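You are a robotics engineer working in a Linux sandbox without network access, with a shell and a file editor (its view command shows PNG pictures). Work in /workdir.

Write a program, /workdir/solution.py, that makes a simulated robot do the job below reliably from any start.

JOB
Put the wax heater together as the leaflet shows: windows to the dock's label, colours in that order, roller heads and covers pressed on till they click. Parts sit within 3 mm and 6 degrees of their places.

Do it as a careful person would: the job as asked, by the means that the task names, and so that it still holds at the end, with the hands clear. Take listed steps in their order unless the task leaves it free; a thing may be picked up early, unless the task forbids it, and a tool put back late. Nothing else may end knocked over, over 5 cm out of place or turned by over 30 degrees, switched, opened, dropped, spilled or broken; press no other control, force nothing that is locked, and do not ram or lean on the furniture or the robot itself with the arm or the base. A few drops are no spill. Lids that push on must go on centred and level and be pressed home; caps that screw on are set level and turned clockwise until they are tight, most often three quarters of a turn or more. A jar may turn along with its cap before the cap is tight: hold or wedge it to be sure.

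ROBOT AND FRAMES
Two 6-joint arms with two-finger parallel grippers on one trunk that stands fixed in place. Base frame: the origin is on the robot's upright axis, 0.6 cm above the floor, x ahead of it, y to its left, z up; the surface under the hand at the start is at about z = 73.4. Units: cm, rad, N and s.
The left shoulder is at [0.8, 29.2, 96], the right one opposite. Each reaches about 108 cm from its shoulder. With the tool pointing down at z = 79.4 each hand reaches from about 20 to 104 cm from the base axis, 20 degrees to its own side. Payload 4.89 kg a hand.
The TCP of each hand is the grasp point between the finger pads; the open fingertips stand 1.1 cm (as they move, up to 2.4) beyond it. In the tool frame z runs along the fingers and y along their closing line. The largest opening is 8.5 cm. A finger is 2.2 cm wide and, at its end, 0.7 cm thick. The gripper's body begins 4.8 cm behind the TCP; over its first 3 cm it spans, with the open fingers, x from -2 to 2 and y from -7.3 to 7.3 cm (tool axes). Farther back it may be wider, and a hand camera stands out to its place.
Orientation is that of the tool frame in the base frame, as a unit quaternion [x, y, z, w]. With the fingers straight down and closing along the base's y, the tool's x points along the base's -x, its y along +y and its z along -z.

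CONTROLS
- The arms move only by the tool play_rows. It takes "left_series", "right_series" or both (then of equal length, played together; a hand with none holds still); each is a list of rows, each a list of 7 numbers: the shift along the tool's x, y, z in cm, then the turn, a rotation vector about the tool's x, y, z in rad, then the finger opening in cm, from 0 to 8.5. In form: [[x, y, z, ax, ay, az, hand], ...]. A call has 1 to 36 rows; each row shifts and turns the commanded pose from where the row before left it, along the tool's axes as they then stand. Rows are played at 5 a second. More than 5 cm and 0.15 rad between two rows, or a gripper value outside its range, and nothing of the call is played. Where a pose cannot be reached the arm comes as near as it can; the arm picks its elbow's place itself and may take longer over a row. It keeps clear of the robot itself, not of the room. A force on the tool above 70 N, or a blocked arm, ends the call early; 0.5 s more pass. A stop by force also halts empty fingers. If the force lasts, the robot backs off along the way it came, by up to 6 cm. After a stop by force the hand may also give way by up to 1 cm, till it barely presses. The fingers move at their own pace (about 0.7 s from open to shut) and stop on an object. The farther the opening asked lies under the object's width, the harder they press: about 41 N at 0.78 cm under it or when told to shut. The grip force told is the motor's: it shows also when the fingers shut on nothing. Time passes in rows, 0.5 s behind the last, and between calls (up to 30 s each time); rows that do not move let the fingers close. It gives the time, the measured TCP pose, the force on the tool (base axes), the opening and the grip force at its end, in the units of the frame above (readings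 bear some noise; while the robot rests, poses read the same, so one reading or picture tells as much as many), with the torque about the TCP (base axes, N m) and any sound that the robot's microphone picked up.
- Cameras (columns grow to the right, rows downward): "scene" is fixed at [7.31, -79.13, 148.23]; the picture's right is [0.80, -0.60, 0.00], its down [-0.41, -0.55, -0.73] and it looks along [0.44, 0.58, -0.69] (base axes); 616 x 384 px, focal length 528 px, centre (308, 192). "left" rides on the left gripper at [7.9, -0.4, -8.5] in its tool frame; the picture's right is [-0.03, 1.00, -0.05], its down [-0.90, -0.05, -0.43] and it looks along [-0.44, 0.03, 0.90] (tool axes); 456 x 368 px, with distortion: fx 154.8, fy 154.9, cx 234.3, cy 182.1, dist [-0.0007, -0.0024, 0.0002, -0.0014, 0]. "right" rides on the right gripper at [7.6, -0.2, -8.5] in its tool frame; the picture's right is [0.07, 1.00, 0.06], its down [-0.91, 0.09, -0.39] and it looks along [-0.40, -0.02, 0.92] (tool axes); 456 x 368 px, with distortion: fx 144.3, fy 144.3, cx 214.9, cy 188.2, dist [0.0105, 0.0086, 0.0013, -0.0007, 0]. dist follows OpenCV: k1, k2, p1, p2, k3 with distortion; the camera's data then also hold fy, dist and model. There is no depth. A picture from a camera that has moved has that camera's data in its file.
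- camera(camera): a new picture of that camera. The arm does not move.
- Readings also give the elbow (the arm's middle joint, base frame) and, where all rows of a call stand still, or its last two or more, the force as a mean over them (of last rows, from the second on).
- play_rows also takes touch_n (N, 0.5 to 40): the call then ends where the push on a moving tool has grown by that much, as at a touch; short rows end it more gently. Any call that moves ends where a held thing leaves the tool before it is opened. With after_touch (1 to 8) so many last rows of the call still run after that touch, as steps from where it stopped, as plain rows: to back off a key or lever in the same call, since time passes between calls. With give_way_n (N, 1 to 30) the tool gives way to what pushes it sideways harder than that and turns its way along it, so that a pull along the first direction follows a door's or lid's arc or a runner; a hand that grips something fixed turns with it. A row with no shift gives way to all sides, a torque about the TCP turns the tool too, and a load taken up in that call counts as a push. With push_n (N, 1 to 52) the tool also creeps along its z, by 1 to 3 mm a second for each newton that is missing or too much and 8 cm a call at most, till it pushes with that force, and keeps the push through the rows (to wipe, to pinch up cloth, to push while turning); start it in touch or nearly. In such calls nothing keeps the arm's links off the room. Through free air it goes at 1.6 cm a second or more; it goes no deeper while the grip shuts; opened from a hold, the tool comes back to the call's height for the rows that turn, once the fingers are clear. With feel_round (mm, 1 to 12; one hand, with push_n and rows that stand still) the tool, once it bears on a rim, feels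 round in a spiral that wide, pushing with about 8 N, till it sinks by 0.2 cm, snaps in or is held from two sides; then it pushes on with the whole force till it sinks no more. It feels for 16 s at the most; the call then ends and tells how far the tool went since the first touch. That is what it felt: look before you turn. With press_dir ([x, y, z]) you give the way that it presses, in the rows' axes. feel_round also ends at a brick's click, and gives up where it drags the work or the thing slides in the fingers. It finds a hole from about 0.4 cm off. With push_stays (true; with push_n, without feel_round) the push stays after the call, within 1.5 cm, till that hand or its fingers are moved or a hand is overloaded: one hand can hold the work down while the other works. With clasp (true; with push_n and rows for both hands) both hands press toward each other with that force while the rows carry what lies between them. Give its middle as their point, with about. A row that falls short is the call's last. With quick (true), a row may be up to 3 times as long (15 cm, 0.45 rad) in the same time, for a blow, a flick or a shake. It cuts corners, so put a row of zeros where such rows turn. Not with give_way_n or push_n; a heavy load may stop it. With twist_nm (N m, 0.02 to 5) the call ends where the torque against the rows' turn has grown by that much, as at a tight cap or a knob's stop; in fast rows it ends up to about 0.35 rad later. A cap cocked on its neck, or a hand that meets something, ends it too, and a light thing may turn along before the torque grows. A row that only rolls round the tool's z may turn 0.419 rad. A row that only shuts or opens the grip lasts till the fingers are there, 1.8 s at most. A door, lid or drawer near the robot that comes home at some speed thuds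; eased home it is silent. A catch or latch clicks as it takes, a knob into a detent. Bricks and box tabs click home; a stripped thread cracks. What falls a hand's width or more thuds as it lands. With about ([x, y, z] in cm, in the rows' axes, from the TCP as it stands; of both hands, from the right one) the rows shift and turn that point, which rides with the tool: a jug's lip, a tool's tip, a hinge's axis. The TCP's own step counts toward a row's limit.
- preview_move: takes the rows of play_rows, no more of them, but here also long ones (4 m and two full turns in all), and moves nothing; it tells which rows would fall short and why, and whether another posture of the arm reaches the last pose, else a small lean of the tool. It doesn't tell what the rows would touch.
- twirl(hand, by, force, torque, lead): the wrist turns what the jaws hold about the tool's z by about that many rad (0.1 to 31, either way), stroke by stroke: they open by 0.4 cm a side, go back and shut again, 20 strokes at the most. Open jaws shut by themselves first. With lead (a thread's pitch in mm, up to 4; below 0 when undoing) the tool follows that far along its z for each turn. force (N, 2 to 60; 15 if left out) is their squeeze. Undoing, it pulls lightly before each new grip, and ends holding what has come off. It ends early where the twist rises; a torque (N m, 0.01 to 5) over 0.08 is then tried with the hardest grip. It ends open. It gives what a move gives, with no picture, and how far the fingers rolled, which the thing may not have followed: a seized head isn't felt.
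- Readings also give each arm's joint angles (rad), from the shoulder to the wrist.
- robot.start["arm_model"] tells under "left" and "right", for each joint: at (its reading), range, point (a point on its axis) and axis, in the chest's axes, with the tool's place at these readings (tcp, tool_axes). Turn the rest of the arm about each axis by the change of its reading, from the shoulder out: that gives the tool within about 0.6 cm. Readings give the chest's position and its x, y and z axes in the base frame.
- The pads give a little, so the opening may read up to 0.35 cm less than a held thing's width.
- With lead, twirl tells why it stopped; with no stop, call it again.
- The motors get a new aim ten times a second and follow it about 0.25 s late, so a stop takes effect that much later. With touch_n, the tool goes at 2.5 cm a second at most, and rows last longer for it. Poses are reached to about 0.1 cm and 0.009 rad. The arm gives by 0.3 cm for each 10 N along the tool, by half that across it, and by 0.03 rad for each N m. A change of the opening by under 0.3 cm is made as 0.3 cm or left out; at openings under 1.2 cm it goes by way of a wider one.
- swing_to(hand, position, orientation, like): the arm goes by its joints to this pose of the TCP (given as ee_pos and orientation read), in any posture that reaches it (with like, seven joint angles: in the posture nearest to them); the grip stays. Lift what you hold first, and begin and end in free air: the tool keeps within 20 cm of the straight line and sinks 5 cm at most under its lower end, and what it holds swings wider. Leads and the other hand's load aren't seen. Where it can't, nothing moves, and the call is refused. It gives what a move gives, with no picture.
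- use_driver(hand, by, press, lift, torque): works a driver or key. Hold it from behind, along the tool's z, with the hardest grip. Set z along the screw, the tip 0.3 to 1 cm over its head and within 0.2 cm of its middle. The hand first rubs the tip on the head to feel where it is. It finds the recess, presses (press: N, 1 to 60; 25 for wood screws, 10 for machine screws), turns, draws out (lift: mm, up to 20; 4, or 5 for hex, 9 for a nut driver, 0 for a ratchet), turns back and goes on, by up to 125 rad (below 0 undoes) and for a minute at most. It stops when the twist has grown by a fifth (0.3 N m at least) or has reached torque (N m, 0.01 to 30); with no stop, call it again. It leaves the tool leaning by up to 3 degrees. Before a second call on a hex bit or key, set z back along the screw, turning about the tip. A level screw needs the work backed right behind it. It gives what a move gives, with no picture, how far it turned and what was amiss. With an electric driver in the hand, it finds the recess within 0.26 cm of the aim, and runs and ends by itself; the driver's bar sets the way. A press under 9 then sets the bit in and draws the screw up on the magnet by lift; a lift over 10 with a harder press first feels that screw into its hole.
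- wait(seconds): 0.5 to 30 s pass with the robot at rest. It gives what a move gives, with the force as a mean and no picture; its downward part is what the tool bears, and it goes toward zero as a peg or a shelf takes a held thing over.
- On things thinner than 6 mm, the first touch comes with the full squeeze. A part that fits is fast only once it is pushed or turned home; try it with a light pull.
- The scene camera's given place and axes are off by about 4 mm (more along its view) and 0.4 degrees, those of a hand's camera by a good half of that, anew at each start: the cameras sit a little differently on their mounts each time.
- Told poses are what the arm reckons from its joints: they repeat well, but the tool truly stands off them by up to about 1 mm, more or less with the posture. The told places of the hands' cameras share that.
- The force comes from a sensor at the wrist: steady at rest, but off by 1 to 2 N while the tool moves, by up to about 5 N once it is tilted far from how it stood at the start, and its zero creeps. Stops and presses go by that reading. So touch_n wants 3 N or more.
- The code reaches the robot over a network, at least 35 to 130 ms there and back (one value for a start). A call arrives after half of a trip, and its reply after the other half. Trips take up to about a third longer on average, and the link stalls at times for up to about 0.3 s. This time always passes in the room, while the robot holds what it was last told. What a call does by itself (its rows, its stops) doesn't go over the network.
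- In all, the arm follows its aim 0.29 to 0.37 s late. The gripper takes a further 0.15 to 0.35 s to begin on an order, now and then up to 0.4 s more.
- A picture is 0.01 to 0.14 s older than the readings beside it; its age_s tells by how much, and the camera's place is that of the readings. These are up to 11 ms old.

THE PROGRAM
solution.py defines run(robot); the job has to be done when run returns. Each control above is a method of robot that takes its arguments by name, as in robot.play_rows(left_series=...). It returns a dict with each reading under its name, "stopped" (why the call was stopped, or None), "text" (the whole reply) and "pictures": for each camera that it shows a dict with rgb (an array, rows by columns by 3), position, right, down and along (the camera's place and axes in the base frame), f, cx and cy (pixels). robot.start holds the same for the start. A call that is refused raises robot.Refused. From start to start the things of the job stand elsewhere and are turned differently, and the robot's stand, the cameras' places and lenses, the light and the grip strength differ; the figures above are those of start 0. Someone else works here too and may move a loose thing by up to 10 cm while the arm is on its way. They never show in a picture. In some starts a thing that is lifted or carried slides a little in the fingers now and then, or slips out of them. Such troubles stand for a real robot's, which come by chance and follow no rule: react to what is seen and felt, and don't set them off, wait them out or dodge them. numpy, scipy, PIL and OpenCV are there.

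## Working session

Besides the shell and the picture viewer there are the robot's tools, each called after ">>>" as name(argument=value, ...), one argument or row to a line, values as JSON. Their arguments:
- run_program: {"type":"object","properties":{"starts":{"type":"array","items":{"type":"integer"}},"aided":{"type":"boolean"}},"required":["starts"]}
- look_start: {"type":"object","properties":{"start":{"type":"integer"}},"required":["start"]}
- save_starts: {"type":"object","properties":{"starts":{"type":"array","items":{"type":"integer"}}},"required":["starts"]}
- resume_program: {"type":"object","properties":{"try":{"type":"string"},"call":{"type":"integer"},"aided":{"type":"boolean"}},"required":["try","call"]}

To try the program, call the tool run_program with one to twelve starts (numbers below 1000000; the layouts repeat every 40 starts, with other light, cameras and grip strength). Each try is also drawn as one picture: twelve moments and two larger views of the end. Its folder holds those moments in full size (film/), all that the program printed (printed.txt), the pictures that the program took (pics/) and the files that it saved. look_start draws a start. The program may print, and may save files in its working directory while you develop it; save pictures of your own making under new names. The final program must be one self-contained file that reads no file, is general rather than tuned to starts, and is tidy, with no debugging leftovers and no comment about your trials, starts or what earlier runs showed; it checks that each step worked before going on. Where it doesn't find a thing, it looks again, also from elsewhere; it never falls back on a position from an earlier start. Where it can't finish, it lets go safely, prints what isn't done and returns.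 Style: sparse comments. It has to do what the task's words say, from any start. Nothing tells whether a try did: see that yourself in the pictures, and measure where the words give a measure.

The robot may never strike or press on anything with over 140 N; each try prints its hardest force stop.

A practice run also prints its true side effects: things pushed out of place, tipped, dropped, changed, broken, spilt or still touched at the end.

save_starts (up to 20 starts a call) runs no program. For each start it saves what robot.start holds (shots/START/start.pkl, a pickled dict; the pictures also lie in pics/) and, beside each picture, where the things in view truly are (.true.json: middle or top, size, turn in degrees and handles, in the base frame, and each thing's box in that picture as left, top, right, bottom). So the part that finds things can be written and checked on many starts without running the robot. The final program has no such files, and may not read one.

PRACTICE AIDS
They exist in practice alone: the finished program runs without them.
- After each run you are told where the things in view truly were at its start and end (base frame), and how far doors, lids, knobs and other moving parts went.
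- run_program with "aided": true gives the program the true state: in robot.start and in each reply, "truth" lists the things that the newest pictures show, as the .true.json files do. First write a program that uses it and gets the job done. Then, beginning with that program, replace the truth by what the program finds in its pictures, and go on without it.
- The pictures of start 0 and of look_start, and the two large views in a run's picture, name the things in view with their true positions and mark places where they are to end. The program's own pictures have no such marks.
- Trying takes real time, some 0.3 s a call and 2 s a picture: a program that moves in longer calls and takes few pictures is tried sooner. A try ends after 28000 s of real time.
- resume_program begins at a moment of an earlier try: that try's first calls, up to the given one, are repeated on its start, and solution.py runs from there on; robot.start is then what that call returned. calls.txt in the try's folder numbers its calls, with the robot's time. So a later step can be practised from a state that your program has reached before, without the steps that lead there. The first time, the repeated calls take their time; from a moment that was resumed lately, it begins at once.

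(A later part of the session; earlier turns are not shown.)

```bash
cd /workdir && cat src/b_shapes.py src/e_search.py
```

```text
# ---------------------------------------------------------------- what things look like

def purple(view):
    logs = np.log(view.rgb)
    chroma = logs - logs[..., 1:2]
    clear, light = view.clear > 0, logs.mean(2)
    cast = np.median(chroma[clear & (light >= np.percentile(light[clear], 95))], 0)
    grey = clear & (np.ptp(chroma - cast, axis=2) < 0.25)
    red, _, blue = np.moveaxis(chroma - np.median(chroma[grey], 0), 2, 0)
    return (blue > 0.25) & (blue > red) & (red > 0.05)


def dock_glow(view):
    return view.rgb @ np.float32([0, -0.7, 1])


def channels(view):
    """Red, green and blue, scaled so that the board reads 1."""
    return np.moveaxis(view.rgb / view.camera.board, 2, 0)


def white(view):
    return np.maximum(channels(view).min(0), 0.7)


def yellow(view):
    r, g, b = channels(view)
    return np.minimum(r, g) - b


def pink(view):
    r, g, b = channels(view)
    return np.maximum(r - g + (np.minimum(b, 2 * r - 1.5 * b) - g) / 2, 0)


def green(view):
    r, g, b = channels(view)
    mat = view.camera.mat / view.camera.board
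    return np.maximum(g * mat[2] / mat[1] - b - 2 * np.maximum(r - g, 0), 0)


def sheen(view):
    """Clear plastic is lighter and bluer than both the board and the mat."""
    r, g, b = channels(view)
    mr, mg, mb = view.camera.mat / view.camera.board
    return np.minimum(3 * b - 2 * g + (g - r) * (1 - 3 * mb + 2 * mg) / max(mg - mr, 0.1), 2.2)


def bluish(view):
    r, g, b = (cv2.GaussianBlur(channel, (0, 0), 1.0) for channel in channels(view))
    mr, mg, mb = view.camera.mat / view.camera.board
    tint = b - g + (g - r) * (mg - mb) / max(mg - mr, 0.1)
    return np.minimum(0.7 + 10 * tint, 1.5 * (view.map(sheen) - 0.9))


def tones(view):
    return np.log(view.rgb + 8)


class Shape:
    """Boxes, each with the radii of its edges and a tone, cut into short pieces of edge.

    `feature` turns a view into an image in which the thing is bright. Upright
    faces show `side` of a top face's tone; a hole is a flat box with a low tone.
    With `tones` as the feature every edge counts, whichever side of it is brighter.
    """

    def __init__(self, feature, contrast, side, solids):
        self.feature, self.contrast, self.side, self.solids = feature, contrast, side, solids
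        self.middles = np.array([place(solid) for solid, _, _ in solids])
        self.halves = np.array([np.diag(solid)[:3] + (0.01 if tone < 0.5 else 0) for solid, _, tone in solids])
        self.tones = np.array([tone for _, _, tone in solids])
        pieces = {}
        for (solid, radii, _), k, one, two in itertools.product(solids, range(3), (-1, 1), (-1, 1)):
            run, a, b = (solid[:3, (k + i) % 3] for i in range(3))
            length = 2 * norm(run) - 0.3
            count = int(np.ceil(length / 1.7))
            for i in range(count):
                point = place(solid) + one * a + two * b + unit(run) * length * ((i + 0.5) / count - 0.5)
                pieces[tuple(point)] = (point, unit(run) * length / count, unit(one * a) + unit(two * b), radii[k])
        self.corner, self.along, self.outward, self.radius = map(np.array, zip(*pieces.values()))

    def shade(self, eye, up, points):
        """How bright the shape is along the rays to these points, all in its own frame."""
        ray = (points - eye + 1e-9)[:, None]
        enter = (self.middles - eye - np.sign(ray) * self.halves) / ray
        leave = (self.middles - eye + np.sign(ray) * self.halves) / ray
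        depth = np.where(enter.max(2) < leave.min(2), enter.max(2), np.inf)
        each, solid = np.arange(len(points)), depth.argmin(1)
        face = enter[each, solid].argmax(1)
        if self.feature is tones:
            return np.isfinite(depth.min(1)) * (1 + 3 * solid + face * (self.tones[solid] == 1))
        light = np.maximum(-np.sign(ray[each, 0, face]) * up[face], 0)
        return np.isfinite(depth.min(1)) * self.tones[solid] * (self.side + (1 - self.side) * light)

    def edges(self, eye, up):
        """The pieces that show from the eye: point, run, way to the bright side, weight."""
        sight = unit(eye - self.corner)
        across = unit(cross(self.along, sight))
        rise = self.shade(eye, up, self.corner + 0.12 * across) - self.shade(eye, up, self.corner - 0.12 * across)
        outline = (sight * self.outward).min(1, keepdims=True) < 0
        bulge = np.where(outline, across * np.sign(dot(across, self.outward))[:, None], unit(self.outward))
        points = self.corner + self.radius[:, None] * (bulge - self.outward)
        use = (abs(rise) > 0.1) & ((sight * self.outward).max(1) > 0)
        return points[use], self.along[use], (across * np.sign(rise)[:, None])[use], np.minimum(abs(rise[use]) / 0.6, 1)


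TABLE = -1.2
SLOTS = (-7.6, 0.0, 7.6)
SHARP = (0, 0, 0)
DOCK = Shape(dock_glow, 12, 0.4, [(box((23.6, 7.6, 3.6), (0, 0, 1.8)), (0.1, 0.1, 0.6), 1)]
             + [(box((5.8, 3.6, 0), (x, 0, 3.6)), SHARP, 0.4) for x in SLOTS])
LEAFLET = Shape(white, 0.5, 1, [(box((42, 0.05, 28.2), (0, 0, 14.1)), SHARP, 1)])


class Kind:
    """A kind of part.

    `glow` is a feature with the values between which it starts to look like one.
    A fit that shows the share `sure` of its edges is beyond doubt.
    Seated, its middle is `home` above the board; its foot enters the seat at `mouth`.
    The `nudges` (N) get it past the mouth, the `pushes` over the last `tight` cm.
    """

    def __init__(self, name, size, shape, glow, step, home, mouth, tight, nudges, pushes, body=None):
        self.name, self.size, self.box, self.shape, self.glow = name, np.array(size), box(size), shape, glow
        self.step, self.home, self.mouth, self.depth = step, home, mouth, mouth - home + size[2] / 2
        self.tight, self.nudges, self.pushes, self.clicks = tight, nudges, pushes, step > 1
        self.body = self.box if body is None else body
        self.flips = (np.eye(4), spin(X, 180), spin(Y, 180), spin(Z, 180))[:(4, 2, 2, 1)[step]]
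        self.sure = (0.55, 0.4, 0.45, 0.4)[step]
        self.outline = Shape(tones, 0.15, 0, shape.solids)


def cartridge(colour, contrast):
    body, neck = box((4.7, 2.3, 10.4), (0, 0, -0.4)), box((4, 1.55, 0.8), (0, 0, 5.2))
    shape = Shape(colour, contrast, 0.45, [(body, (0, 0, 0.25), 1), (neck, SHARP, 1)])
    return Kind(colour.__name__ + ' cartridge', (4.7, 2.3, 11.2), shape, (colour, contrast / 2, 3 * contrast),
                step=1, home=9.25, mouth=11.85, tight=8.2, nudges=(15,), pushes=(42, 52), body=body)


HEATER = Kind('heater', (5.6, 3.4, 10.6),
              Shape(white, 0.25, 0.35, [(box((5.6, 3.4, 10.6)), (0, 0, 0.3), 1),
                                        (box((4.9, 2.7, 0), (0, 0, 5.3)), SHARP, 0),
                                        (box((1.5, 0, 5.5), (0, -1.7, 1.4)), SHARP, -0.5),
                                        (box((0.45, 0, 5.3), (-1.5, -1.7, 1.35)), SHARP, -0.5),
                                        (box((0.45, 0, 5.3), (1.5, -1.7, 1.35)), SHARP, -0.5)]),
              (white, 1.2, 2.6), step=0, home=6.55, mouth=3.6, tight=0.5, nudges=(11,), pushes=(25,))
HEAD = Kind('roller head', (4.7, 2.3, 2.9),
            Shape(white, 0.3, 0.15, [(box((4.7, 2.3, 1.8), (0, 0, -0.55)), (0, 0, 0.1), 1),
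                                     (box((4.5, 1.5, 1.8), (0, 0, 0.55)), (0.7, 0, 0), 0.6),
                                     (box((4.1, 1.7, 0), (0, 0, -1.45)), SHARP, -1)]),
            (white, 1.4, 2.6), step=2, home=15.45, mouth=14.85, tight=0.9, nudges=(20, 32), pushes=(44, 52))
COVER = Kind('cover', (5.6, 3.4, 5.6), Shape(sheen, 0.25, 0.15, [(box((5.6, 3.4, 5.6)), (0.1, 0.1, 0.1), 1)]),
             (bluish, 0, 1), step=3, home=14.65, mouth=16.9, tight=0.3, nudges=(11,), pushes=(30, 42, 52))
# In the leaflet's order: left to right as seen from the label's side.
CARTRIDGES = [cartridge(yellow, 0.2), cartridge(pink, 0.15), cartridge(green, 0.1)]

BOARD = span((-30, 30), (-21, 12), (-3, 0))
TABLE_TOP = span((-53, 120), (-24.8, 60), (-20, TABLE))
MAT = span((-49, 49), (-23.5, 60), (TABLE - 0.1, TABLE))
DOCK_BODY = box((23.6, 7.6, 3.6), (0, 0, 1.8))
STOPS = ([box((4.6, 9.6, 0.9), (x, 0, 0.45)) for x in (-9.1, 9.1)] + [box((25.6, 4.6, 0.9), (0, 0, 0.45))])
HOLDERS = [box(size, (24.5 + x, y + row, 1.1)) for row in (2, -7, -16) for size, x, y in (
    ((6.3, 0.6, 2.2), 0, -1.65), ((6.3, 0.6, 2.2), 0, 1.65), ((0.6, 3.9, 2.2), -2.85, 0), ((0.6, 3.9, 2.2), 2.85, 0))]
FIXTURES = np.array([TABLE_TOP, BOARD, DOCK_BODY, *STOPS, *HOLDERS])
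SCREENS = np.array([DOCK_BODY] + [box((6.3, 3.9, 2.2), (24.5, row, 1.1)) for row in (2, -7, -16)])


# ---------------------------------------------------------------- searching

WHOLE_TABLE = ((-51, 58), (-27, 24))
RESTS = (np.eye(4), spin(X, 90), spin(Y, 90))
FLAT = np.diag([1, 1, 0, 0, 0, 0.3])[[0, 1, 5]]
FREE = np.diag([1, 1, 0.3, 0.05, 0.05, 0.3])


def rectangles(image, size, step, count, band, ring=0.75):
    """The best places for a bright rectangle: (score, row, column, degrees) of each."""
    half = np.ceil((norm(size) / 2 + 2 * ring) / step) * step
    cells = grid((-half, half + step / 2), (-half, half + step / 2), 0, step)
    angles = np.arange(0, 90 if size[0] == size[1] else 180, 5 if max(size) > 8 else 10)
    scores = []
    for angle in angles:
        beyond = (abs(apply(spin(Z, -angle), cells)[..., :2]) - np.array(size) / 2).max(2)
        inside = np.clip(0.5 - beyond / step, 0, 1)
        around = np.clip(0.5 - (beyond - ring) / step, 0, 1) - inside
        inside -= np.clip(0.5 - (beyond + band) / step, 0, 1)
        scores.append(cv2.filter2D(image, -1, inside / inside.sum() - around / around.sum()))
    best = np.max(scores, 0)
    peaks = np.argwhere((best == cv2.dilate(best, np.ones((9, 9)))) & (best > 0.04))
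    return sorted(((best[r, c], r, c, angles[np.argmax([s[r, c] for s in scores])]) for r, c in peaks),
                  reverse=True)[:count]


def spot_dock(views, least):
    """Rough pose of the dock, label toward the robot, or None."""
    found = []
    for top in np.arange(76.5, 81.6, 1.0):
        plane = grid((20, 110), (-45, 45), top, 0.5)
        layers = np.array([view.values(view.map(purple), plane) for view in views])
        image = np.nansum(layers, 0) / (np.isfinite(layers).sum(0) + 0.2)
        found += [(score, angle, *plane[r, c])
                  for score, r, c, angle in rectangles(image, (23.6, 7.6), 0.5, 1, 5.0, 2.5)]
    if not found or max(found)[0] < least:
        return None
    _, angle, x, y, top = max(found)
    return shift(x, y, top - 3.6) @ spin(Z, angle - 180)


def usual_colour(views, points):
    colours = np.vstack([view.values(view.rgb, points[norm(points - view.eye, axis=2) < 50]) for view in views])
    return np.ma.median(np.ma.masked_invalid(colours), 0).filled(np.median(views[0].raw))


def learn_colours(dock, views):
    """Note how each camera renders the board and the mat."""
    board = apply(dock, grid((-28, 28), (-20, 10), 0, 1.0))
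    mat = apply(dock, np.vstack([grid(xs, (-20, 15), TABLE, 1.0) for xs in ((-48, -33), (33, 48))]))
    for camera in {view.camera for view in views}:
        own = [view for view in views if view.camera is camera]
        camera.board, camera.mat = usual_colour(own, board), usual_colour(own, mat)


def nearest_views(views, pose, count=8):
    seeing = [view for view in views if view.sees(place(pose)[None])[0]]
    return sorted(seeing, key=lambda view: norm(view.eye - place(pose)))[:count]


def boxes_near(boxes, pose, radius):
    return [solid for solid in boxes if norm(place(solid) - place(pose)) < radius + norm(solid[:3, :3])]


def focus(glow, dock, views, plane):
    """The views laid over each other on a level plane, where only things at its height are sharp."""
    feature, low, high = glow
    points = apply(dock.astype(np.float32), plane)
    total, weights = 0, 0.05
    for view in views:
        layer = np.clip((view.values(view.map(feature), points) - low) / (high - low), 0, 1)
        weight = np.minimum(30 / norm(points - view.eye, axis=2), 1) ** 4 * np.isfinite(layer)
        total, weights = total + weight * np.nan_to_num(layer), weights + weight
    return total / weights


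def leaflet_box(dock, views):
    """The space that the leaflet takes up behind the board, found by its white foot."""
    plane = grid((-40, 50), (12, 36), TABLE + 0.3, 0.5)
    strips = rectangles(focus((white, 1.2, 2.0), dock, views, plane), (42, 3), 0.5, 3, 1.5, 1.5)
    feet = [dock @ shift(*plane[r, c, :2], TABLE) @ spin(Z, (angle + 90) % 180 - 90) @ shift(y=-1.7)
            for score, r, c, angle in strips if score > 0.15 and abs(angle - 90) > 60]
    foot, width = dock @ shift(5, 14, TABLE), 70
    if feet:
        page = refine(LEAFLET, feet[0] @ spin(X, -20), views, [dock @ DOCK_BODY], 2 * FLAT, (2, 2, 1.4, 1, 0.6, 0.4))
        foot, width = page @ spin(X, 20), 46
    return foot @ pose_of([[width / 2, 0, 0], [0, 10, 5], [0, 0, 13.75]], (0, 14.4, 13.75))


def resting(kind, dock, views, others, count):
    """Resting poses, each way round, at the places where a top face looks like this kind from all sides."""
    found, things = [], [*dock @ FIXTURES[2:], *others]
    for rest, level in itertools.product(RESTS, (0, TABLE)):
        size = (abs(rest[:3, :3]) @ kind.size).round(2)
        plane = grid(*WHOLE_TABLE, level + size[2] - 0.05, 0.25)
        image = focus(kind.glow, dock, views, plane)
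        for score, r, c, angle in rectangles(image, size[:2], 0.25, 4 * count, 0.4 if kind is HEATER else 1.0):
            x, y, _ = plane[r, c]
            off_board = max(abs(x) - 30, abs(y + 4.5) - 16.5)
            pose = dock @ shift(x, y, level + size[2] / 2) @ spin(Z, angle) @ rest
            if (off_board > 0 if level else off_board < 3) and gaps(pose @ kind.box, things).min() > -0.8:
                found.append((score, pose))
    return [pose @ flip for _, pose in sorted(found, key=lambda guess: -guess[0])[:count] for flip in kind.flips]


def over_board(points):
    return (abs(points[..., 0]) < 30) & (abs(points[..., 1] + 4.5) < 16.5)


def ground(x, y):
    return 0.0 if over_board(np.array([x, y])) else TABLE


def footing(kind, pose, dock, others):
    """Gap to the nearest thing. The dock and its stacks are hollow, so a part may reach into them."""
    props = np.array([*dock @ FIXTURES, *others])
    x, y, z = place(inv(dock) @ props).T
    gap = gaps([pose @ solid for solid, _, _ in kind.shape.solids], props).min(0)
    return np.where((abs(x) < 9) & (abs(y) < 0.3) & (z > 1), np.maximum(gap, 0), gap).min()


def hollowness(pose, views, boxes):
    """From -1 to 1, how much the top of a heater in this pose looks open. A closed end is evenly lit."""
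    spots = grid((-2.2, 2.3), (-1.1, 1.2), HEATER.size[2] / 2, 0.2).reshape(-1, 3)
    total, weights = 0, 0.005
    for view in views:
        facing = unit(apply(inv(pose), view.eye) - spots.mean(0))[2]
        tone = view.values(view.map(tones), apply(pose, spots), boxes).mean(1)
        if facing > 0.15 and np.isfinite(tone).all():
            uneven = (tone - spots @ np.linalg.lstsq(spots, tone, rcond=None)[0]).std()
            total += facing ** 2 * np.log(np.clip(uneven / 0.045, 1 / np.e, np.e))
            weights += facing ** 2
    return total / weights


class Fit:
    """A part fitted to the pictures: resting flat, or leaning where there is something to lean on."""
    REACHES = (0.7, 0.5, 0.3, 0.2)

    def __init__(self, kind, pose, dock, views, others):
        self.kind, self.boxes = kind, boxes_near([*dock @ SCREENS, *others], pose, 15)
        props = [*dock @ FIXTURES, *others]
        axis = abs(pose[2, :3]).argmax()
        flat = nudged(pose, np.r_[0, 0, 0, turn_between(pose[:3, axis] * np.sign(pose[2, axis]), Z)])
        flat[2, 3] = dock[2, 3] + ground(*place(inv(dock) @ flat)[:2]) + kind.size[axis] / 2
        self.pose = refine(kind.shape, flat, views, self.boxes, FLAT, self.REACHES)
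        self.share, self.evidence = support(kind.shape, self.pose, views, self.boxes)
        room = np.sort(gaps(self.pose @ kind.box, props)[0])
        levels = {ground(x, y) for x, y, _ in apply(inv(dock) @ self.pose @ kind.box, CUBE)}
        self.evidence *= 0.75 if room[0] < -0.25 else 1
        starts = []
        if abs(pose - flat)[2].max() > 0.05 or (self.share > 0.15 and (room[1] < 0.5 or len(levels) > 1)):
            starts.append(pose)
        if kind is HEAD and axis == 1 and self.share > 0.15:
            # A head also rests tipped onto its roller.
            starts.append(self.pose @ shift(z=0.5) @ spin(X, 27 * np.sign(pose[2, 1])))
        for start in starts:
            leaning = refine(kind.shape, start, views, self.boxes, FREE, (0.7, 0.5, *self.REACHES[1:]))
            share, evidence = support(kind.shape, leaning, views, self.boxes)
            evidence *= 0.72 if kind is HEAD else 0.83
            rests = -0.5 < footing(kind, leaning, dock, others) < (4 if share > kind.sure + 0.1 else 0.3)
            if rests and evidence > self.evidence:
                self.pose, self.share, self.evidence = leaning, share, evidence
        if kind is HEATER and self.share > 0.25:
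            top, foot = (hollowness(self.pose @ flip, views, self.boxes) for flip in kind.flips[:2])
            self.evidence *= 1 + 0.06 * (top - foot)


def panes(pose, view, dock, boxes):
    """Patches of a cover's picture, each seen through one pair of faces against board or mat.

    Gives near face, far face, whether on the mat, size, brightness and blueness of each.
    """
    eye, half = apply(inv(pose), view.eye), COVER.size / 2
    side = unit(cross(eye, X + 0.3 * Y))
    points = grid((-4.4, 4.4), (-4.4, 4.4), 0, 0.16) @ np.array([side, cross(unit(eye), side), unit(eye)])
    ray = points - eye
    enter, leave = (-np.sign(ray) * half - eye) / ray, (np.sign(ray) * half - eye) / ray
    near = ((np.arange(3) + 3 * (ray < 0)) * (enter == enter.max(2, keepdims=True))).max(2)
    far = ((np.arange(3) + 3 * (ray > 0)) * (leave == leave.min(2, keepdims=True))).max(2)
    start, ray = apply(inv(dock), view.eye), ray @ (inv(dock) @ pose)[:3, :3].T
    high, low = (start - ray * (start[2] - level) / ray[..., 2:] for level in (0, TABLE))
    on_mat = ~over_board(high) & ~over_board(low) & (abs(low[..., 0]) < 50) & (low[..., 1] > -23.5)
    plain = (enter.max(2) < leave.min(2)) & (over_board(high) | on_mat) & view.sees(apply(dock, high + 0.1 * Z), boxes)
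    labels = np.where(plain, 1 + near + 6 * far + 36 * on_mat, 0).astype(np.uint8)
    labels[cv2.erode(labels, None) != cv2.dilate(labels, None)] = 0
    _, g, b = np.moveaxis(np.log(sample(view.rgb, view.project(apply(pose, points))) / view.camera.board), 2, 0)
    patches = (labels == label for label in np.unique(labels) if label)
    return np.reshape([(near[at][0], far[at][0], on_mat[at][0], at.sum(), np.percentile(g[at], 30),
                        np.median((b - g)[at])) for at in patches if at.sum() > 8], (-1, 6))


def open_ends(pose, view, dock, boxes):
    """How well a picture fits a cover in this pose and in its next three quarter turns about y."""
    patches = panes(pose, view, dock, boxes)
    near, far, on_mat = patches[:, :3].T.astype(int)
    weight = np.sqrt(np.minimum(patches[:, 3] / 60, 1))
    related = ((near == near[:, None]) | (far == far[:, None])) & (on_mat == on_mat[:, None])
    facing_up, scores = np.r_[-pose[2, :3], pose[2, :3]], []
    for open_face in (2, 0, 5, 3):
        colour = np.where(on_mat[:, None], (view.camera.mat / view.camera.board)[1:], 1)
        for face, light, gloss in ((far, -facing_up[far], (0.29, 0.26)), (near, facing_up[near], (0.45, 0.47))):
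            walled = colour * (0.51, 0.576) + (0.3, 0.275) + np.outer(np.maximum(light, 0), gloss)
            colour = np.where((face == open_face)[:, None], colour, walled)
        misfit = (patches[:, 4:] - np.log(colour) @ [[1, -1], [0, 1]]) / (0.2, 0.03)
        agreement = (1 / (1 + (misfit[:, None] - misfit) ** 2)).sum(2)
        scores.append((related * np.minimum(weight, weight[:, None]) * agreement).sum() / 2)
    return scores


def examine(kind, pose, dock, views, others):
    """Fit a part and tell which way round it is; gives the fit and how clear that is (1 is enough)."""
    fit = Fit(kind, pose, dock, views, others)
    if kind is COVER:
        scores = np.sum([open_ends(fit.pose, view, dock, [*fit.boxes, *dock @ STOPS]) for view in views], 0)
        fit.pose = fit.pose @ spin(Y, 90 * scores.argmax())
        return fit, np.diff(np.sort(scores))[-1] / 3
    fits = sorted([fit] + [Fit(kind, fit.pose @ flip, dock, views, others) for flip in kind.flips[1:]],
                  key=lambda option: -option.evidence)
    return fits[0], 10 * (1 - fits[1].evidence / max(fits[0].evidence, 1))


def fit_in_hand(kind, views, hold, screens, rounds=3):
    """Where a part sits in the tool frame of the first view, at or near `hold`, and what share of its edges show."""
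    tool, fits = views[0].tool, []
    views[0].clear[:] = 1
    freedom = np.diag([0.3, 0.05, 0.3, 0, 0.015, 0])[[0, 1, 2, 4]] @ np.kron(np.eye(2), tool[:3, :3].T)
    for x, z in itertools.product(np.linspace(-1.4, 1.4, 9), repeat=2):
        if np.hypot(x, z) < 1.45:
            pose = refine(kind.outline, tool @ shift(x, 0, z) @ hold, views, screens, freedom, (0.3, 0.2, 0.15))
            share, _ = support(kind.outline, pose, views, screens)
            slide = place(pose - tool @ hold)
            unlikely = 0.04 * norm(slide) + 0.02 * slide[2] + 0.035 * (norm(slide) > 0.22)
            fits.append((share - unlikely, share, inv(tool) @ pose))
    _, share, seen = max(fits, key=lambda fit: fit[0])
    if rounds > 1 and norm(place(seen - hold)) > 0.9:
        return fit_in_hand(kind, views, seen, screens, rounds - 1)
    return seen, share


# ---------------------------------------------------------------- parts that have tumbled

FACE_NORMALS = np.repeat(np.vstack([np.eye(3), -np.eye(3)]), 16, 0)
FACE_POINTS = np.array([sign * np.roll((1, u, v), axis) for sign in (1, -1) for axis in range(3)
                        for u, v in itertools.product((-0.85, -0.3, 0.3, 0.85), repeat=2)])


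class Glow:
    """Where the pictures of the table look like a kind of part, leaving out the things that are known to."""

    def __init__(self, kind, views, table, lookalikes):
        feature, low, high = kind.glow
        self.kind, self.images = kind, {}
        for view in views:
            beside, free = (view.camera.clear_of(inv(view.pose) @ grown(boxes, 0.2), view.clear.shape)
                            for boxes in ([table], lookalikes))
            image = np.clip((view.map(feature) - low) / (high - low), 0, 1)
            self.images[view] = np.where(view.clear & free & ~beside, image, np.nan)

    def at(self, points):
        total, weights = 0, 0.5
        for view, image in self.images.items():
            values = sample(image, view.project(points))
            weight = np.minimum(30 / norm(points - view.eye, axis=-1), 1) ** 4 * np.isfinite(values)
            total, weights = total + weight * np.sqrt(np.nan_to_num(values)), weights + weight
        return total / weights

    def spots(self, dock, count):
        """Points that look so from all sides."""
        points = apply(dock, np.array([grid(*WHOLE_TABLE, z, 0.7) for z in np.arange(0.5, 20)])).astype(np.float32)
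        volume = np.array([cv2.GaussianBlur(self.at(level), (0, 0), 1.2) for level in points])
        for _ in range(count):
            peak = points[np.unravel_index(volume.argmax(), volume.shape)]
            volume[norm((points - peak)[..., :2], axis=-1) < 5] = 0
            yield peak

    def cover(self, poses, views):
        """How much of the glow each pose accounts for, less the dark that it would light up."""
        points = (poses @ self.kind.box)[:, :3, :3] @ FACE_POINTS.T + poses[:, :3, 3:]
        points, normals = points.transpose(0, 2, 1), FACE_NORMALS @ poses[:, :3, :3].transpose(0, 2, 1)
        side, area = self.kind.shape.side, abs(FACE_NORMALS) @ (1 / self.kind.size)
        tone, total = side + (1 - side) * np.maximum(normals[..., 2], 0), 0
        for view in views:
            gain = np.nan_to_num(tone * (sample(self.images[view], view.project(points)) - 0.3 * tone))
            total = total + gain * np.maximum(dot(normals, unit(view.eye - place(poses))[:, None]), 0)
        return 10 * total @ area / area.sum() / len(views)


def jittered(poses, rng, move, twist):
    turned = Rotation.from_rotvec(rng.normal(0, twist, (len(poses), 3))).as_matrix() @ poses[:, :3, :3]
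    return frames(*turned.transpose(2, 0, 1), place(poses) + rng.normal(0, move, (len(poses), 3)))


def tumbled(glow, spot, dock, others):
    """Fits for a part that lies near a spot at any angle."""
    kind, rng = glow.kind, np.random.default_rng(0)
    views = nearest_views(glow.images, shift(*spot))
    props = boxes_near([*dock @ FIXTURES, *others], shift(*spot), 11)
    if len(views) < 2 or not props:
        return []

    def merit(poses, strictness):
        gap = gaps(poses @ kind.box, props).min(1)
        return glow.cover(poses, views[:6]) - strictness * np.maximum(abs(gap) - 0.2, 0)

    poses = jittered(np.tile(shift(*spot - Z), (1500, 1, 1)), rng, 0.6 + kind.size.max() / 10, 3)
    poses = poses[np.argsort(-merit(poses, 0.02))[:30]]
    for scale in 0.8 ** np.arange(10):
        brood = np.vstack([poses, jittered(np.tile(poses, (15, 1, 1)), rng, 0.6 * scale, 0.25 * scale)])
        merits = merit(brood, 0.03 / scale).reshape(16, -1)
        poses = brood.reshape(16, -1, 4, 4)[merits.argmax(0), np.arange(len(poses))]
    distinct = []
    for pose in poses[np.argsort(-merits.max(0))]:
        corners = apply(pose @ kind.box, CUBE)[:, None]
        if all(norm(corners - apply(other @ kind.box, CUBE), axis=2).min(1).max() > 0.6 for other in distinct):
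            distinct.append(pose)
    return [Fit(kind, pose @ flip, dock, views, others) for pose in distinct[:8] for flip in kind.flips]
```

```bash
cd /workdir && cat src/g_plan.py
```

```text
# ---------------------------------------------------------------- planning

def contact(kind, tool, width):
    """Area and middle of what a pad covers of a part, given the tool's pose in the part's frame."""
    pad = apply(tool, fingertip(width) * Z + grid((-1, 1.1), (-3.65, 0), 0, 0.2)[..., [0, 2, 1]].reshape(-1, 3))
    touching = pad[(abs(pad - place(kind.body)) < np.diag(kind.body)[:3] - 0.1).all(1)]
    return 0.04 * len(touching), touching.sum(0) / max(len(touching), 1)


class Grasp:
    """The tool's pose in a part's frame: closing along one of its axes, leaning about that axis."""

    def __init__(self, kind, axis, degrees, flip, height, depth):
        closing = np.eye(3)[axis]
        z = spin(closing, degrees)[:3, :3] @ -(Y if axis == 2 else Z)
        self.axis, self.width = axis, float(kind.size[axis])
        tip = height * Z + depth * z
        axes = np.column_stack([cross(flip * closing, z), flip * closing, z])
        self.pose = pose_of(axes, tip - fingertip(self.width) * z)
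        self.area, self.centre = contact(kind, self.pose, self.width)
        self.cost = 3 / min(self.area + 0.01, 4.5) + 0.6 * norm(self.centre[:2]) + (0.3, 0, 1.5)[axis]


@functools.cache
def grasps(kind):
    heights = {HEAD: (-0.2, 0.05), COVER: (0, 0.8, 1.5), HEATER: (-3.6, 0, 3.7)}.get(kind, (-4, 0, 3.8, 4.05))
    found = (Grasp(kind, axis, *option) for axis in range(3) if kind.size[axis] < 7 for option in itertools.product(
        np.arange(0, 360, 7.5), (-1, 1), heights if axis < 2 else (0,), (1.1, 0.7, 0.3, -0.1, -0.5)))
    bodies = [gripper_boxes(min(width, OPEN))[6:] for width in kind.size]
    return [grasp for grasp in found
            if grasp.area > 1.8 and gaps(grasp.pose @ bodies[grasp.axis], kind.box).min() > 0.3]


class Part:
    def __init__(self, kind, pose):
        self.kind, self.pose, self.slot, self.moves = kind, pose, None, 0

    @property
    def box(self):
        return self.pose @ (self.kind.box if self.slot is None else self.kind.body)


class Transfer:
    """How one arm takes a part from its pose to a goal, with the openings before and after."""

    def __init__(self, cost, arm, grasp, goal, before, after):
        self.cost, self.arm, self.grasp, self.goal = cost, arm, grasp, goal
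        self.before, self.after = before, after


def way_out(tool):
    """The steepest way up along which the pads slide past a part."""
    return unit(Z - tool[2, 1] * tool[:3, 1])


def approach(arm, tool, width, obstacles, slacks, rise, least=0.25):
    """Cost and opening for coming down to a grasp, or None. Table and board come first in `obstacles`."""
    if arm.clearance(tool, width, obstacles) < least + 0.03:
        return None
    path = slid(tool, way_out(tool), (0, rise, 1.5, 3.5, 6, 9, 13))
    stretch = arm.stretch(path)
    if np.isinf(stretch[1]):
        return None
    room, opening = -1, None
    for slack in slacks:
        if slack / 2 > room and arm.clearance(tool, width + slack, obstacles[:2]) > least + 0.03:
            around = arm.clearance(path[np.isfinite(stretch)], width + slack, obstacles[2:]).min()
            room, opening = max((room, opening), (min(around, slack / 2), width + slack))
    return (0.4 / max(room, 0.1) + 0.1 * max(stretch[:2].max() - 74, 0), opening) if room >= least else None


def transfers(arms, kind, pose, goals, obstacles, rise, limit=np.inf, enough=0.0, least=0.25, puts=None):
    """Yields ways to bring a part to one of the goals, cheapest first to within `enough`."""
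    options = grasps(kind)
    ups = np.array([pose, *goals])[:, 2, :3].T
    down = -np.array([grasp.pose[:3, 2] for grasp in options]) @ ups
    fine = (down > [0.42] + [0.2] * len(goals)) & (np.array([grasp.centre for grasp in options]) @ ups > -0.3)
    lean = np.arccos(np.clip(down, 0, 1))
    costs = (np.array([grasp.cost + 3 * pose[2, grasp.axis] ** 2 for grasp in options])[:, None]
             + lean[:, :1] ** 2 + lean[:, 1:] ** 3)
    pairs = np.argwhere(fine[:, :1] & fine[:, 1:] & (costs < limit))
    ready, picks, puts = [], {}, {} if puts is None else puts
    for i, j in pairs[np.argsort(costs[tuple(pairs.T)], kind='stable')]:
        grasp, goal = options[i], goals[j]
        while ready and ready[0].cost < costs[i, j] + 1.5 + enough:
            yield ready.pop(0)
        for arm in arms:
            if (arm, i) not in picks and puts.get((arm, i, j), True):
                picks[arm, i] = approach(arm, pose @ grasp.pose, grasp.width, obstacles, (2.0, 1.4, 0.9), 7, least)
            if picks.get((arm, i)) and (arm, i, j) not in puts:
                puts[arm, i, j] = approach(arm, goal @ grasp.pose, grasp.width, obstacles, (1.4, 0.7), rise)
            pick, put = picks.get((arm, i)), puts.get((arm, i, j))
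            if pick and put:
                turning = norm((arm.stance(pose @ grasp.pose) - arm.stance(goal @ grasp.pose))[3:])
                cost = costs[i, j] + pick[0] + put[0] + 0.08 * turning
                ready.append(Transfer(cost, arm, grasp, goal, pick[1], put[1]))
                ready.sort(key=lambda transfer: transfer.cost)
    yield from ready


class Bench:
    """What is known of the things on the table."""

    def __init__(self, arms, dock, leaflet):
        self.arms, self.dock, self.parts, self.letdowns = arms, dock, [], []
        towel, far_end = span((-53, -22), (16, 40), (TABLE, 7)), span((64, 120), (-25, 60), (TABLE, 27))
        self.fixed = [*dock @ FIXTURES, leaflet, dock @ towel, dock @ far_end]

    def loose(self, kind=None):
        return [part for part in self.parts if part.slot is None and kind in (None, part.kind)]

    def obstacles(self, *parts):
        return np.array([*self.fixed, *(other.box for other in self.parts if other not in parts)])

    def others(self, *parts):
        """What, apart from the fixtures, may hide or prop up a part."""
        return [*grown(self.fixed[-3:], -0.9), *self.obstacles(*parts)[len(self.fixed):]]

    def shown(self, part, views):
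        """The share of a part's edges that the pictures show where it is thought to be."""
        return support(part.kind.shape, part.pose, views, [*self.dock @ SCREENS, *self.others(part)])[0]

    def tops(self):
        """The heaters and cartridges that nothing has been put on yet."""
        stacked = sorted((part for part in self.parts if part.slot is not None), key=lambda part: part.kind.step)
        return [part for part in {part.slot: part for part in stacked}.values() if not part.kind.clicks]

    def out_of_seat(self, part, views):
        """Where to look for a part that the pictures don't show as it was seated, or None."""
        if not views:
            return None
        if part.kind is HEATER:
            right, *turned = (Fit(HEATER, part.pose @ flip, self.dock, views, self.others(part))
                              for flip in HEATER.flips)
            wrong = max(turned, key=lambda fit: fit.evidence)
            note('window', round(right.share, 2), round(right.evidence, 1), round(wrong.share, 2), round(wrong.evidence, 1))  # DEV
            if wrong.share > HEATER.sure and wrong.evidence > 1.15 * right.evidence:
                return wrong.pose
        return part.pose if self.shown(part, views) < part.kind.sure - 0.3 else None

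    def glow(self, kind, views, part=None):
        if kind in CARTRIDGES:
            return Glow(kind, views, self.dock @ TABLE_TOP, self.fixed[-3:])
        return Glow(kind, views, self.dock @ MAT, self.obstacles(part)[2 if kind is COVER else 3:])

    def has_room(self, fit, found):
        """Whether a part can be where this fit has it; of the stacks it can only reach into those that are open."""
        kind, steps = fit.kind, collections.Counter(part.slot for part in self.parts)
        shut = [part.box for part in self.parts if part.slot is not None and steps[part.slot] not in (1, kind.step)]
        shut.append(self.fixed[2 if all(steps[slot] for slot in range(3)) else 0])
        others = self.others() + [other.pose @ other.kind.box for other in found]
        twins = (other.kind is kind and norm(place(other.pose - fit.pose)) < 2 for other in self.parts + found)
        gap = min(footing(kind, fit.pose, self.dock, others), gaps(fit.pose @ kind.box, shut).min())
        return gap > -0.5 and not any(twins)

    def doubts(self, part):
        """How often a part of this kind in this place has come to nothing."""
        return sum(kind is part.kind and norm(spot - place(part.pose)) < 3.5 for kind, spot in self.letdowns)

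    def merit(self, fit, glow=None):
        return fit.share - 0.15 * self.doubts(fit) + (0.3 * glow.at(place(fit.pose)[None])[0] if glow else 0)

    def admit(self, fits, count, glow=None):
        """Take the best of these fits for parts, as long as they leave each other room; gives their merits."""
        found = []
        for fit in sorted(fits, key=lambda fit: -fit.evidence):
            if self.has_room(fit, found):
                found.append(fit)
        found = sorted(found, key=lambda fit: -self.merit(fit, glow))[:count]
        self.parts += [Part(fit.kind, fit.pose) for fit in found]
        for fit in found:  # DEV
            note('found', fit.kind.name, round(fit.share, 2), *[0.3, round(self.merit(fit, glow), 2)] * bool(glow), pose=fit.pose)  # DEV
        return [self.merit(fit, glow) for fit in found]

    def fits_at(self, kind, poses, views):
        nearest = [nearest_views(views, pose) for pose in poses]
        return [Fit(kind, pose, self.dock, near, self.others()) for pose, near in zip(poses, nearest) if near]

    def locate(self, tasks, views):
        """Find the parts for these tasks, first those that are plain to see; tells whether all seem found."""
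        counts, merits = collections.Counter(kind for kind, _ in tasks), []
        last_seen = {kind: [part.pose for part in self.loose(kind)] for kind in counts}
        self.parts = [part for part in self.parts if part.slot is not None]
        for kind, count in counts.items():
            poses = last_seen[kind] + resting(kind, self.dock, views, self.others(), 4 + 3 * count)
            self.admit([fit for fit in self.fits_at(kind, poses, views) if self.merit(fit) > kind.sure], count)
        for kind, count in (counts - collections.Counter(part.kind for part in self.loose())).items():
            poses = last_seen[kind] + resting(kind, self.dock, views, self.others(), 7 + 3 * count)
            if kind.step == tasks[0][0].step:
                heights = np.arange(0, kind.depth, 0.8)
                poses += [pose for slot in range(3) for pose in slid(self.seats(kind, slot)[0], Z, heights)]
            glow, fits = self.glow(kind, views), self.fits_at(kind, poses, views)
            for spot in glow.spots(self.dock, 3 + count):
                fits += tumbled(glow, spot, self.dock, self.others())
            merits += self.admit([fit for fit in fits if fit.share > 0.22], count, glow)
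        return len(self.loose()) == len(tasks) and min(merits, default=1) > 0.55

    def seats(self, kind, slot):
        seat = self.dock @ shift(SLOTS[slot], 0, kind.home)
        for part in self.parts:
            if part.slot == slot and part.kind in CARTRIDGES:
                seat[:2, 3] = part.pose[:2, 3]
        return [seat] if kind is HEATER else [seat, seat @ spin(Z, 180)]

    def sits_in(self, part, slot):
        """The seat in whose mouth the part already stands the right way round, or None."""
        for seat in self.seats(part.kind, slot):
            off = inv(seat) @ part.pose
            if norm(off[:2, 3]) < 0.5 and abs(off[2, 3]) < part.kind.depth + 0.1 and norm(turn_vector(off)) < 0.12:
                return seat
        return None

    def to_seat(self, part, slot, pose=None, **options):
        return transfers(self.arms, part.kind, part.pose if pose is None else pose, self.seats(part.kind, slot),
                         self.obstacles(part), part.kind.depth + HOVER, **options)

    def free_spots(self, part):
        """Level places with the most room around them, as x and y in the dock's frame."""
        spots = np.array(list(itertools.product([-42, -38, *range(-24, 19, 3), 38, 42, 46], range(-14, 7, 2))), float)
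        room = gaps([box((1, 1, 20), (x, y, 9)) for x, y in spots], inv(self.dock) @ self.obstacles(part)[2:]).min(1)
        cost = (0.04 * norm((spots - (0, -12)) * (1, 2), axis=1) - 0.5 * np.minimum(room, 9)
                + 0.03 * norm(spots - place(inv(self.dock) @ part.pose)[:2], axis=1))
        chosen = []
        for k in np.argsort(cost):
            if room[k] > 4.5 and all(norm(spots[k] - other) > 9 for other in chosen):
                chosen.append(spots[k])
        return chosen[:6]

    def free_poses(self, part):
        """Yields groups of resting poses in the open, the handiest first."""
        standing, lying, on_edge = [np.eye(4)], [spin(X, 90), spin(X, -90)], [spin(Y, 90), spin(Y, -90)]
        rests = (standing, lying, on_edge) if part.kind.size[2] > 7 else (lying, standing, on_edge)
        spots, things = self.free_spots(part), self.obstacles(part)[2:]
        for group, some in itertools.product(rests, (spots[:2], spots[2:])):
            height = abs(group[0][2, :3]) @ part.kind.size / 2
            poses = [self.dock @ shift(x, y, ground(x, y) + height) @ spin(Z, yaw) @ rest
                     for (x, y), rest, yaw in itertools.product(some, group, (0, 45, -45, 90, -90, 135, -135, 180))]
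            yield [pose for pose in poses if gaps(pose @ part.kind.box, things).min() > 1.5
                   and norm(place(pose) - place(part.pose)) + 5 * norm(turn_vector(inv(pose) @ part.pose)) > 5]

    def to_free_spot(self, part, slot, least):
        """Yields ways to set a part down, if possible where it can well be taken to its seat."""
        groups, puts = list(self.free_poses(part)), {}
        for limit, goals in itertools.product((3.8, 6, None), groups):
            if limit:
                goals = [goal for goal in goals
                         if any(self.to_seat(part, slot, goal, limit=limit, enough=9, puts=puts))]
            yield from itertools.islice(transfers(self.arms, part.kind, part.pose, goals, self.obstacles(part), 6,
                                                  enough=0.5, least=least), 10)

    def can_take(self, part, least=0.25, without=()):
        obstacles = self.obstacles(part, *without)
        return any(approach(arm, part.pose @ grasp.pose, grasp.width, obstacles, (0.9,), 7, least)
                   for grasp in grasps(part.kind) for arm in self.arms
                   if tilt(part.pose @ grasp.pose) < 1.13 and part.pose[2, :3] @ grasp.centre > -0.3)

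    def blockers(self, part, least):
        """The fewest loose neighbours without which the part could be taken."""
        near = [other for other in self.loose() if other is not part]
        near.sort(key=lambda other: gaps(other.box, part.box).min())
        groups = (group for count in (1, 2, 4) for group in itertools.combinations(near[:4], min(count, len(near))))
        return next((group for group in groups if self.can_take(part, least, group)), ())

    def gets_shut_in(self, part):
        """Whether the stacks on the dock will leave too little room to take this part."""
        if gaps(part.box, self.dock @ DOCK_BODY).min() > 8:
            return False
        stacks = [self.dock @ span((x - 2.8, x + 2.8), (-1.7, 1.7), (0, part.kind.mouth + 0.6)) for x in SLOTS]
        staying = [other.box for other in self.loose() if other is not part and other.kind.step >= part.kind.step]
        obstacles = np.array([*self.fixed, *stacks, *staying])
        ways = (approach(arm, part.pose @ grasp.pose, grasp.width, obstacles, (1.4,), 7)
                for grasp in grasps(part.kind) for arm in self.arms
                if grasp.axis < 2 and grasp.area > 2.5 and tilt(part.pose @ grasp.pose) < 0.8)
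        return not any(way and way[0] < 0.9 for way in ways)
```

```bash
cd /workdir && python3 dev/where.py 032_start1006 "dust cover" 60 100 2>&1 | head -20; python3 dev/trace.py 032_start1006 66 72; cat dev/lib.py; grep -n "def route" -A48 src/f_arms.py
```

```text
60 dust cover [ -9.9 -17.1   1.7 174.6  90. ]
60 dust cover [  18.5    0.9    1.7 -178.4   90. ]
60 dust cover [ 3.7  9.1  1.7 -0.4 90. ]
73 dust cover [ 53.1   4.9   0.5 108.6  90. ]
67 r 10 {'touch_n': 7} p [18.47  0.88  2.65] z [-0.0, 0.003, -1.0] y [-0.036, 0.999, 0.003] F [0.  0.1 0.3] M [-0.02 -0.01  0.02] 7.63 155.4 
68 r 1 {} p [18.46  0.88  2.67] z [-0.0, 0.006, -1.0] y [-0.036, 0.999, 0.006] F [-0.   0.   0.5] M [0.01 0.01 0.01] 5.56 157.4 
69 r 36 {} p [41.   -3.57 12.94] z [-0.003, -0.007, -1.0] y [-0.945, -0.328, 0.005] F [-0.3   0.11 -0.6 ] M [-0.   -0.03  0.  ] 3.2 163.7 stopped in row 28 (right hand): the held thing left the tool; the commanded pose is now the measured one
70 r 8 {} p [41.   -3.57 12.94] z [-0.003, -0.007, -1.0] y [-0.945, -0.326, 0.005] F [-0.5  -0.19 -0.4 ] M [ 0.02 -0.06  0.  ] 0.0 166.1 
71 r 4 {} p [41.01 -3.55 15.92] z [-0.003, -0.007, -1.0] y [-0.945, -0.326, 0.005] F [-0.1  0.2 -0.6] M [-0.03 -0.02 -0.  ] 0.0 167.6 
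72 r 5 {} p [44.06 -9.51 21.97] z [-0.003, -0.088, -0.996] y [-1.0, -0.004, 0.003] F [-0.3   0.11 -0.  ] M [-0.01 -0.04  0.01] 8.48 169.4 
import glob,sys,time,warnings
sys.path.insert(0,'/workdir/dev')
for f in sorted(glob.glob('/workdir/src/*.py')): exec(compile(open(f).read(),f,'exec'))
from data import *
from mont import mont
np.set_printoptions(precision=2,suppress=True,linewidth=170)
def tool_of(st,h): return pose_of(Rotation.from_quat(st[h+'_orientation']).as_matrix(),st[h+'_ee_pos'])
def views_of(L):
    C={};V=[]
    for l in L:
        h=l['cam']
        if h=='scene':continue
        if h not in C:C[h]=Camera(l['pic'])
        V.append(View(C[h],l['pic'],tool_of(l['state'],h),l['state'][h+'_opening']));V[-1].tag=l['tag']
    return V
TR=pickle.load(open('/workdir/data/truth40.pkl','rb'))
def true_dock(i):
    d=[t for t in TR[i] if t['name']=='heater dock'][0];return shift(*d['centre'])@spin(Z,d['yaw'])@shift(z=-1.8)
def diff(A,B):
    E=inv(A)@B;return np.r_[place(E),np.degrees(turn_vector(E))]
CAL=pickle.load(open('/workdir/data/cal40.pkl','rb'))
def load(i):
    V=views_of(log(i))
    for c,m in zip(dict.fromkeys(v.camera for v in V),CAL[i][1]): c.mount=m.copy()
    learn_colours(CAL[i][0],V);return V,CAL[i][0]
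def true_pose(t):
    P=shift(*t['centre'])@spin(Z,t['yaw'])@spin(X,t['tilt'])
    return P
warnings.simplefilter('ignore')
NAMES={HEATER:'cartridge heater',HEAD:'roller head',COVER:'dust cover',**{k:k.name.replace(' ',' wax ') for k in CARTRIDGES}}
def pmap(f,a):
    import multiprocessing as mp
    cv2.setNumThreads(0)
    with mp.get_context('fork').Pool(2) as p: return p.map(f,a,1)
KIND={k.name:k for k in NAMES}
def crop(v,k,pose,size=220,label='',lines=True,gain=1.3,extra=None):
    c=v.project(apply(pose@k.box,CUBE));m=(c.min(0)+c.max(0))/2;r=max(np.ptp(c,axis=0))/2*1.25+4;s=size/2/r
    im=cv2.warpAffine((v.raw[...,::-1]*gain).clip(0,255).astype('u1'),np.array([[s,0,size/2-s*m[0]],[0,s,size/2-s*m[1]]]),(size,size),flags=cv2.INTER_CUBIC)
    for P,col in((extra,(0,255,0)),(pose,(0,0,255))):
      if lines and P is not None:
        p,a,_,w=k.shape.edges(apply(inv(P),v.eye),P[2,:3])
        for e,f in zip(v.project(apply(P,p-.25*a)),v.project(apply(P,p+.25*a))): cv2.line(im,*[tuple((16*((q-m)*s+size/2)).astype(int).tolist()) for q in(e,f)],col,1,cv2.LINE_AA,4)
    cv2.putText(im,str(label),(2,12),0,.42,(0,255,255));return im
def runlog(r): return pickle.load(open(f'/workdir/runs/{r}/log.pkl','rb'))
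def arms_of(L):
    P=[l for l in L if l['tag']=='pic'][:2]
    A=[Arm(l['cam'],apply(inv(tool_of(l['state'],l['cam'])),np.array(l['pic']['position']))) for l in P];A[0].mind(A[1],A[1].park);A[1].mind(A[0],A[0].park);return A
def bench_at(L,n):
    S=[l for l in L if l['tag'] in('state','survey') and 'parts' in l and l['n']<=n][-1]
    B=Bench(arms_of(L),S['dock'],None);B.fixed=S['fixed']
    for k,P,s in S['parts']: B.parts.append(Part(KIND[k],P));B.parts[-1].slot=s
    B.todo=[(KIND[k],s) for k,s in S['todo']];return B
def views_at(L,a,b):
    C={}
    for l in [l for l in L if l['tag']=='pic'][:2]: C[l['cam']]=Camera(l['pic'])
    for h,c in [l for l in L if l['tag']=='dock'][0]['cameras'].items(): vars(C[h]).update(c)
    V=[]
    for l in L:
        if l['tag']=='pic' and a<=l['n']<=b and l['cam']!='scene':
            h=l['cam'];V.append(View(C[h],l['pic'],tool_of(l['state'],h),l['state'][h+'_opening']));V[-1].n=l['n'];V[-1].truth=l['truth'];V[-1].hand=h
    return V
NOTES=[]
def note(*a,**k): NOTES.append((a,k))
123:def route(arm, start, goal, opening, obstacles, risk, load=None):
124-    """Waypoints of a cheap free way that leaves and enters tight places vertically, or None.
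125-
126-    `risk` prices each row by where the lowest point of hand and load is.
127-    """
128-    def column(tool):
129-        tools = slid(tool, Z, np.arange(0, 31, 1.25))
130-        room = arm.clearance(tools, opening, obstacles, load)
131-        free = np.logical_and.accumulate(room[1:] > min(room[0] - 0.3, 0.2))
132-        return arm.stance(tools[:1 + free.sum()])
133-
134-    def room_at(stances):
135-        return arm.clearance(arm.tool(stances), opening, obstacles, load)
136-
137-    def tightness(room):
138-        return np.where(room > 0.8, 15 * np.maximum(2 - room, 0), np.inf)
139-
140-    # The measured start may lie just outside the arm's limits.
141-    nudges = np.random.default_rng(0).normal(size=(60, 6)) * np.linspace(0, (1, 1, 0.3, 0.04, 0.04, 0.04), 60)
142-    starts = arm.stance(start) + nudges
143-    rising, sinking = column(arm.tool(starts[np.isfinite(room_at(starts)).argmax()])), column(goal)
144-    first, last, ends = 0, len(rising), len(rising) + len(sinking)
145-    nodes = np.vstack([rising, sinking, stopovers(rising[0], sinking[0])])
146-    tight = tightness(room_at(nodes))
147-    usable = np.isfinite(tight) | (np.arange(len(nodes)) < ends)
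148-    nodes, tight = nodes[usable], tight[usable]
149-    hands = arm.hand_boxes(arm.tool(nodes), opening, load)
150-    spots = np.c_[hands[:, 0, :2, 3], (hands[..., 2, 3] - abs(hands[..., 2, :3]).sum(2)).min(1)]
151-    price = 1 + sum(weight * risk(share * spots + (1 - share) * spots[:, None])
152-                    for share, weight in ((0, 0.15), (0.33, 0.35), (0.67, 0.35), (1, 0.15)))
153-    plain = (duration(nodes - nodes[:, None]) + 2) * price
154-    cost = plain + np.maximum(tight, tight[:, None])
155-    checked = np.zeros(cost.shape, bool)
156-    checked[first, :last] = checked[last:ends, last] = True
157-    cost[checked] = plain[checked]
158-    for _ in range(250):
159-        total, before = dijkstra(cost, indices=first, return_predecessors=True)
160-        if np.isinf(total[last]):
161-            break
162-        path = [last]
163-        while path[0] != first:
164-            path.insert(0, before[path[0]])
165-        open_legs = [leg for leg in zip(path, path[1:]) if not checked[leg]]
166-        if not open_legs:
167-            return list(arm.tool(nodes[path[1:]]))
168-        for a, b in open_legs:
169-            stances = np.linspace(nodes[a], nodes[b], int(2 * duration(nodes[b] - nodes[a])) + 3)
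170-            tolls = tightness(room_at(stances))
171-            cost[a, b], checked[a, b] = plain[a, b] + tolls.max(), True
```

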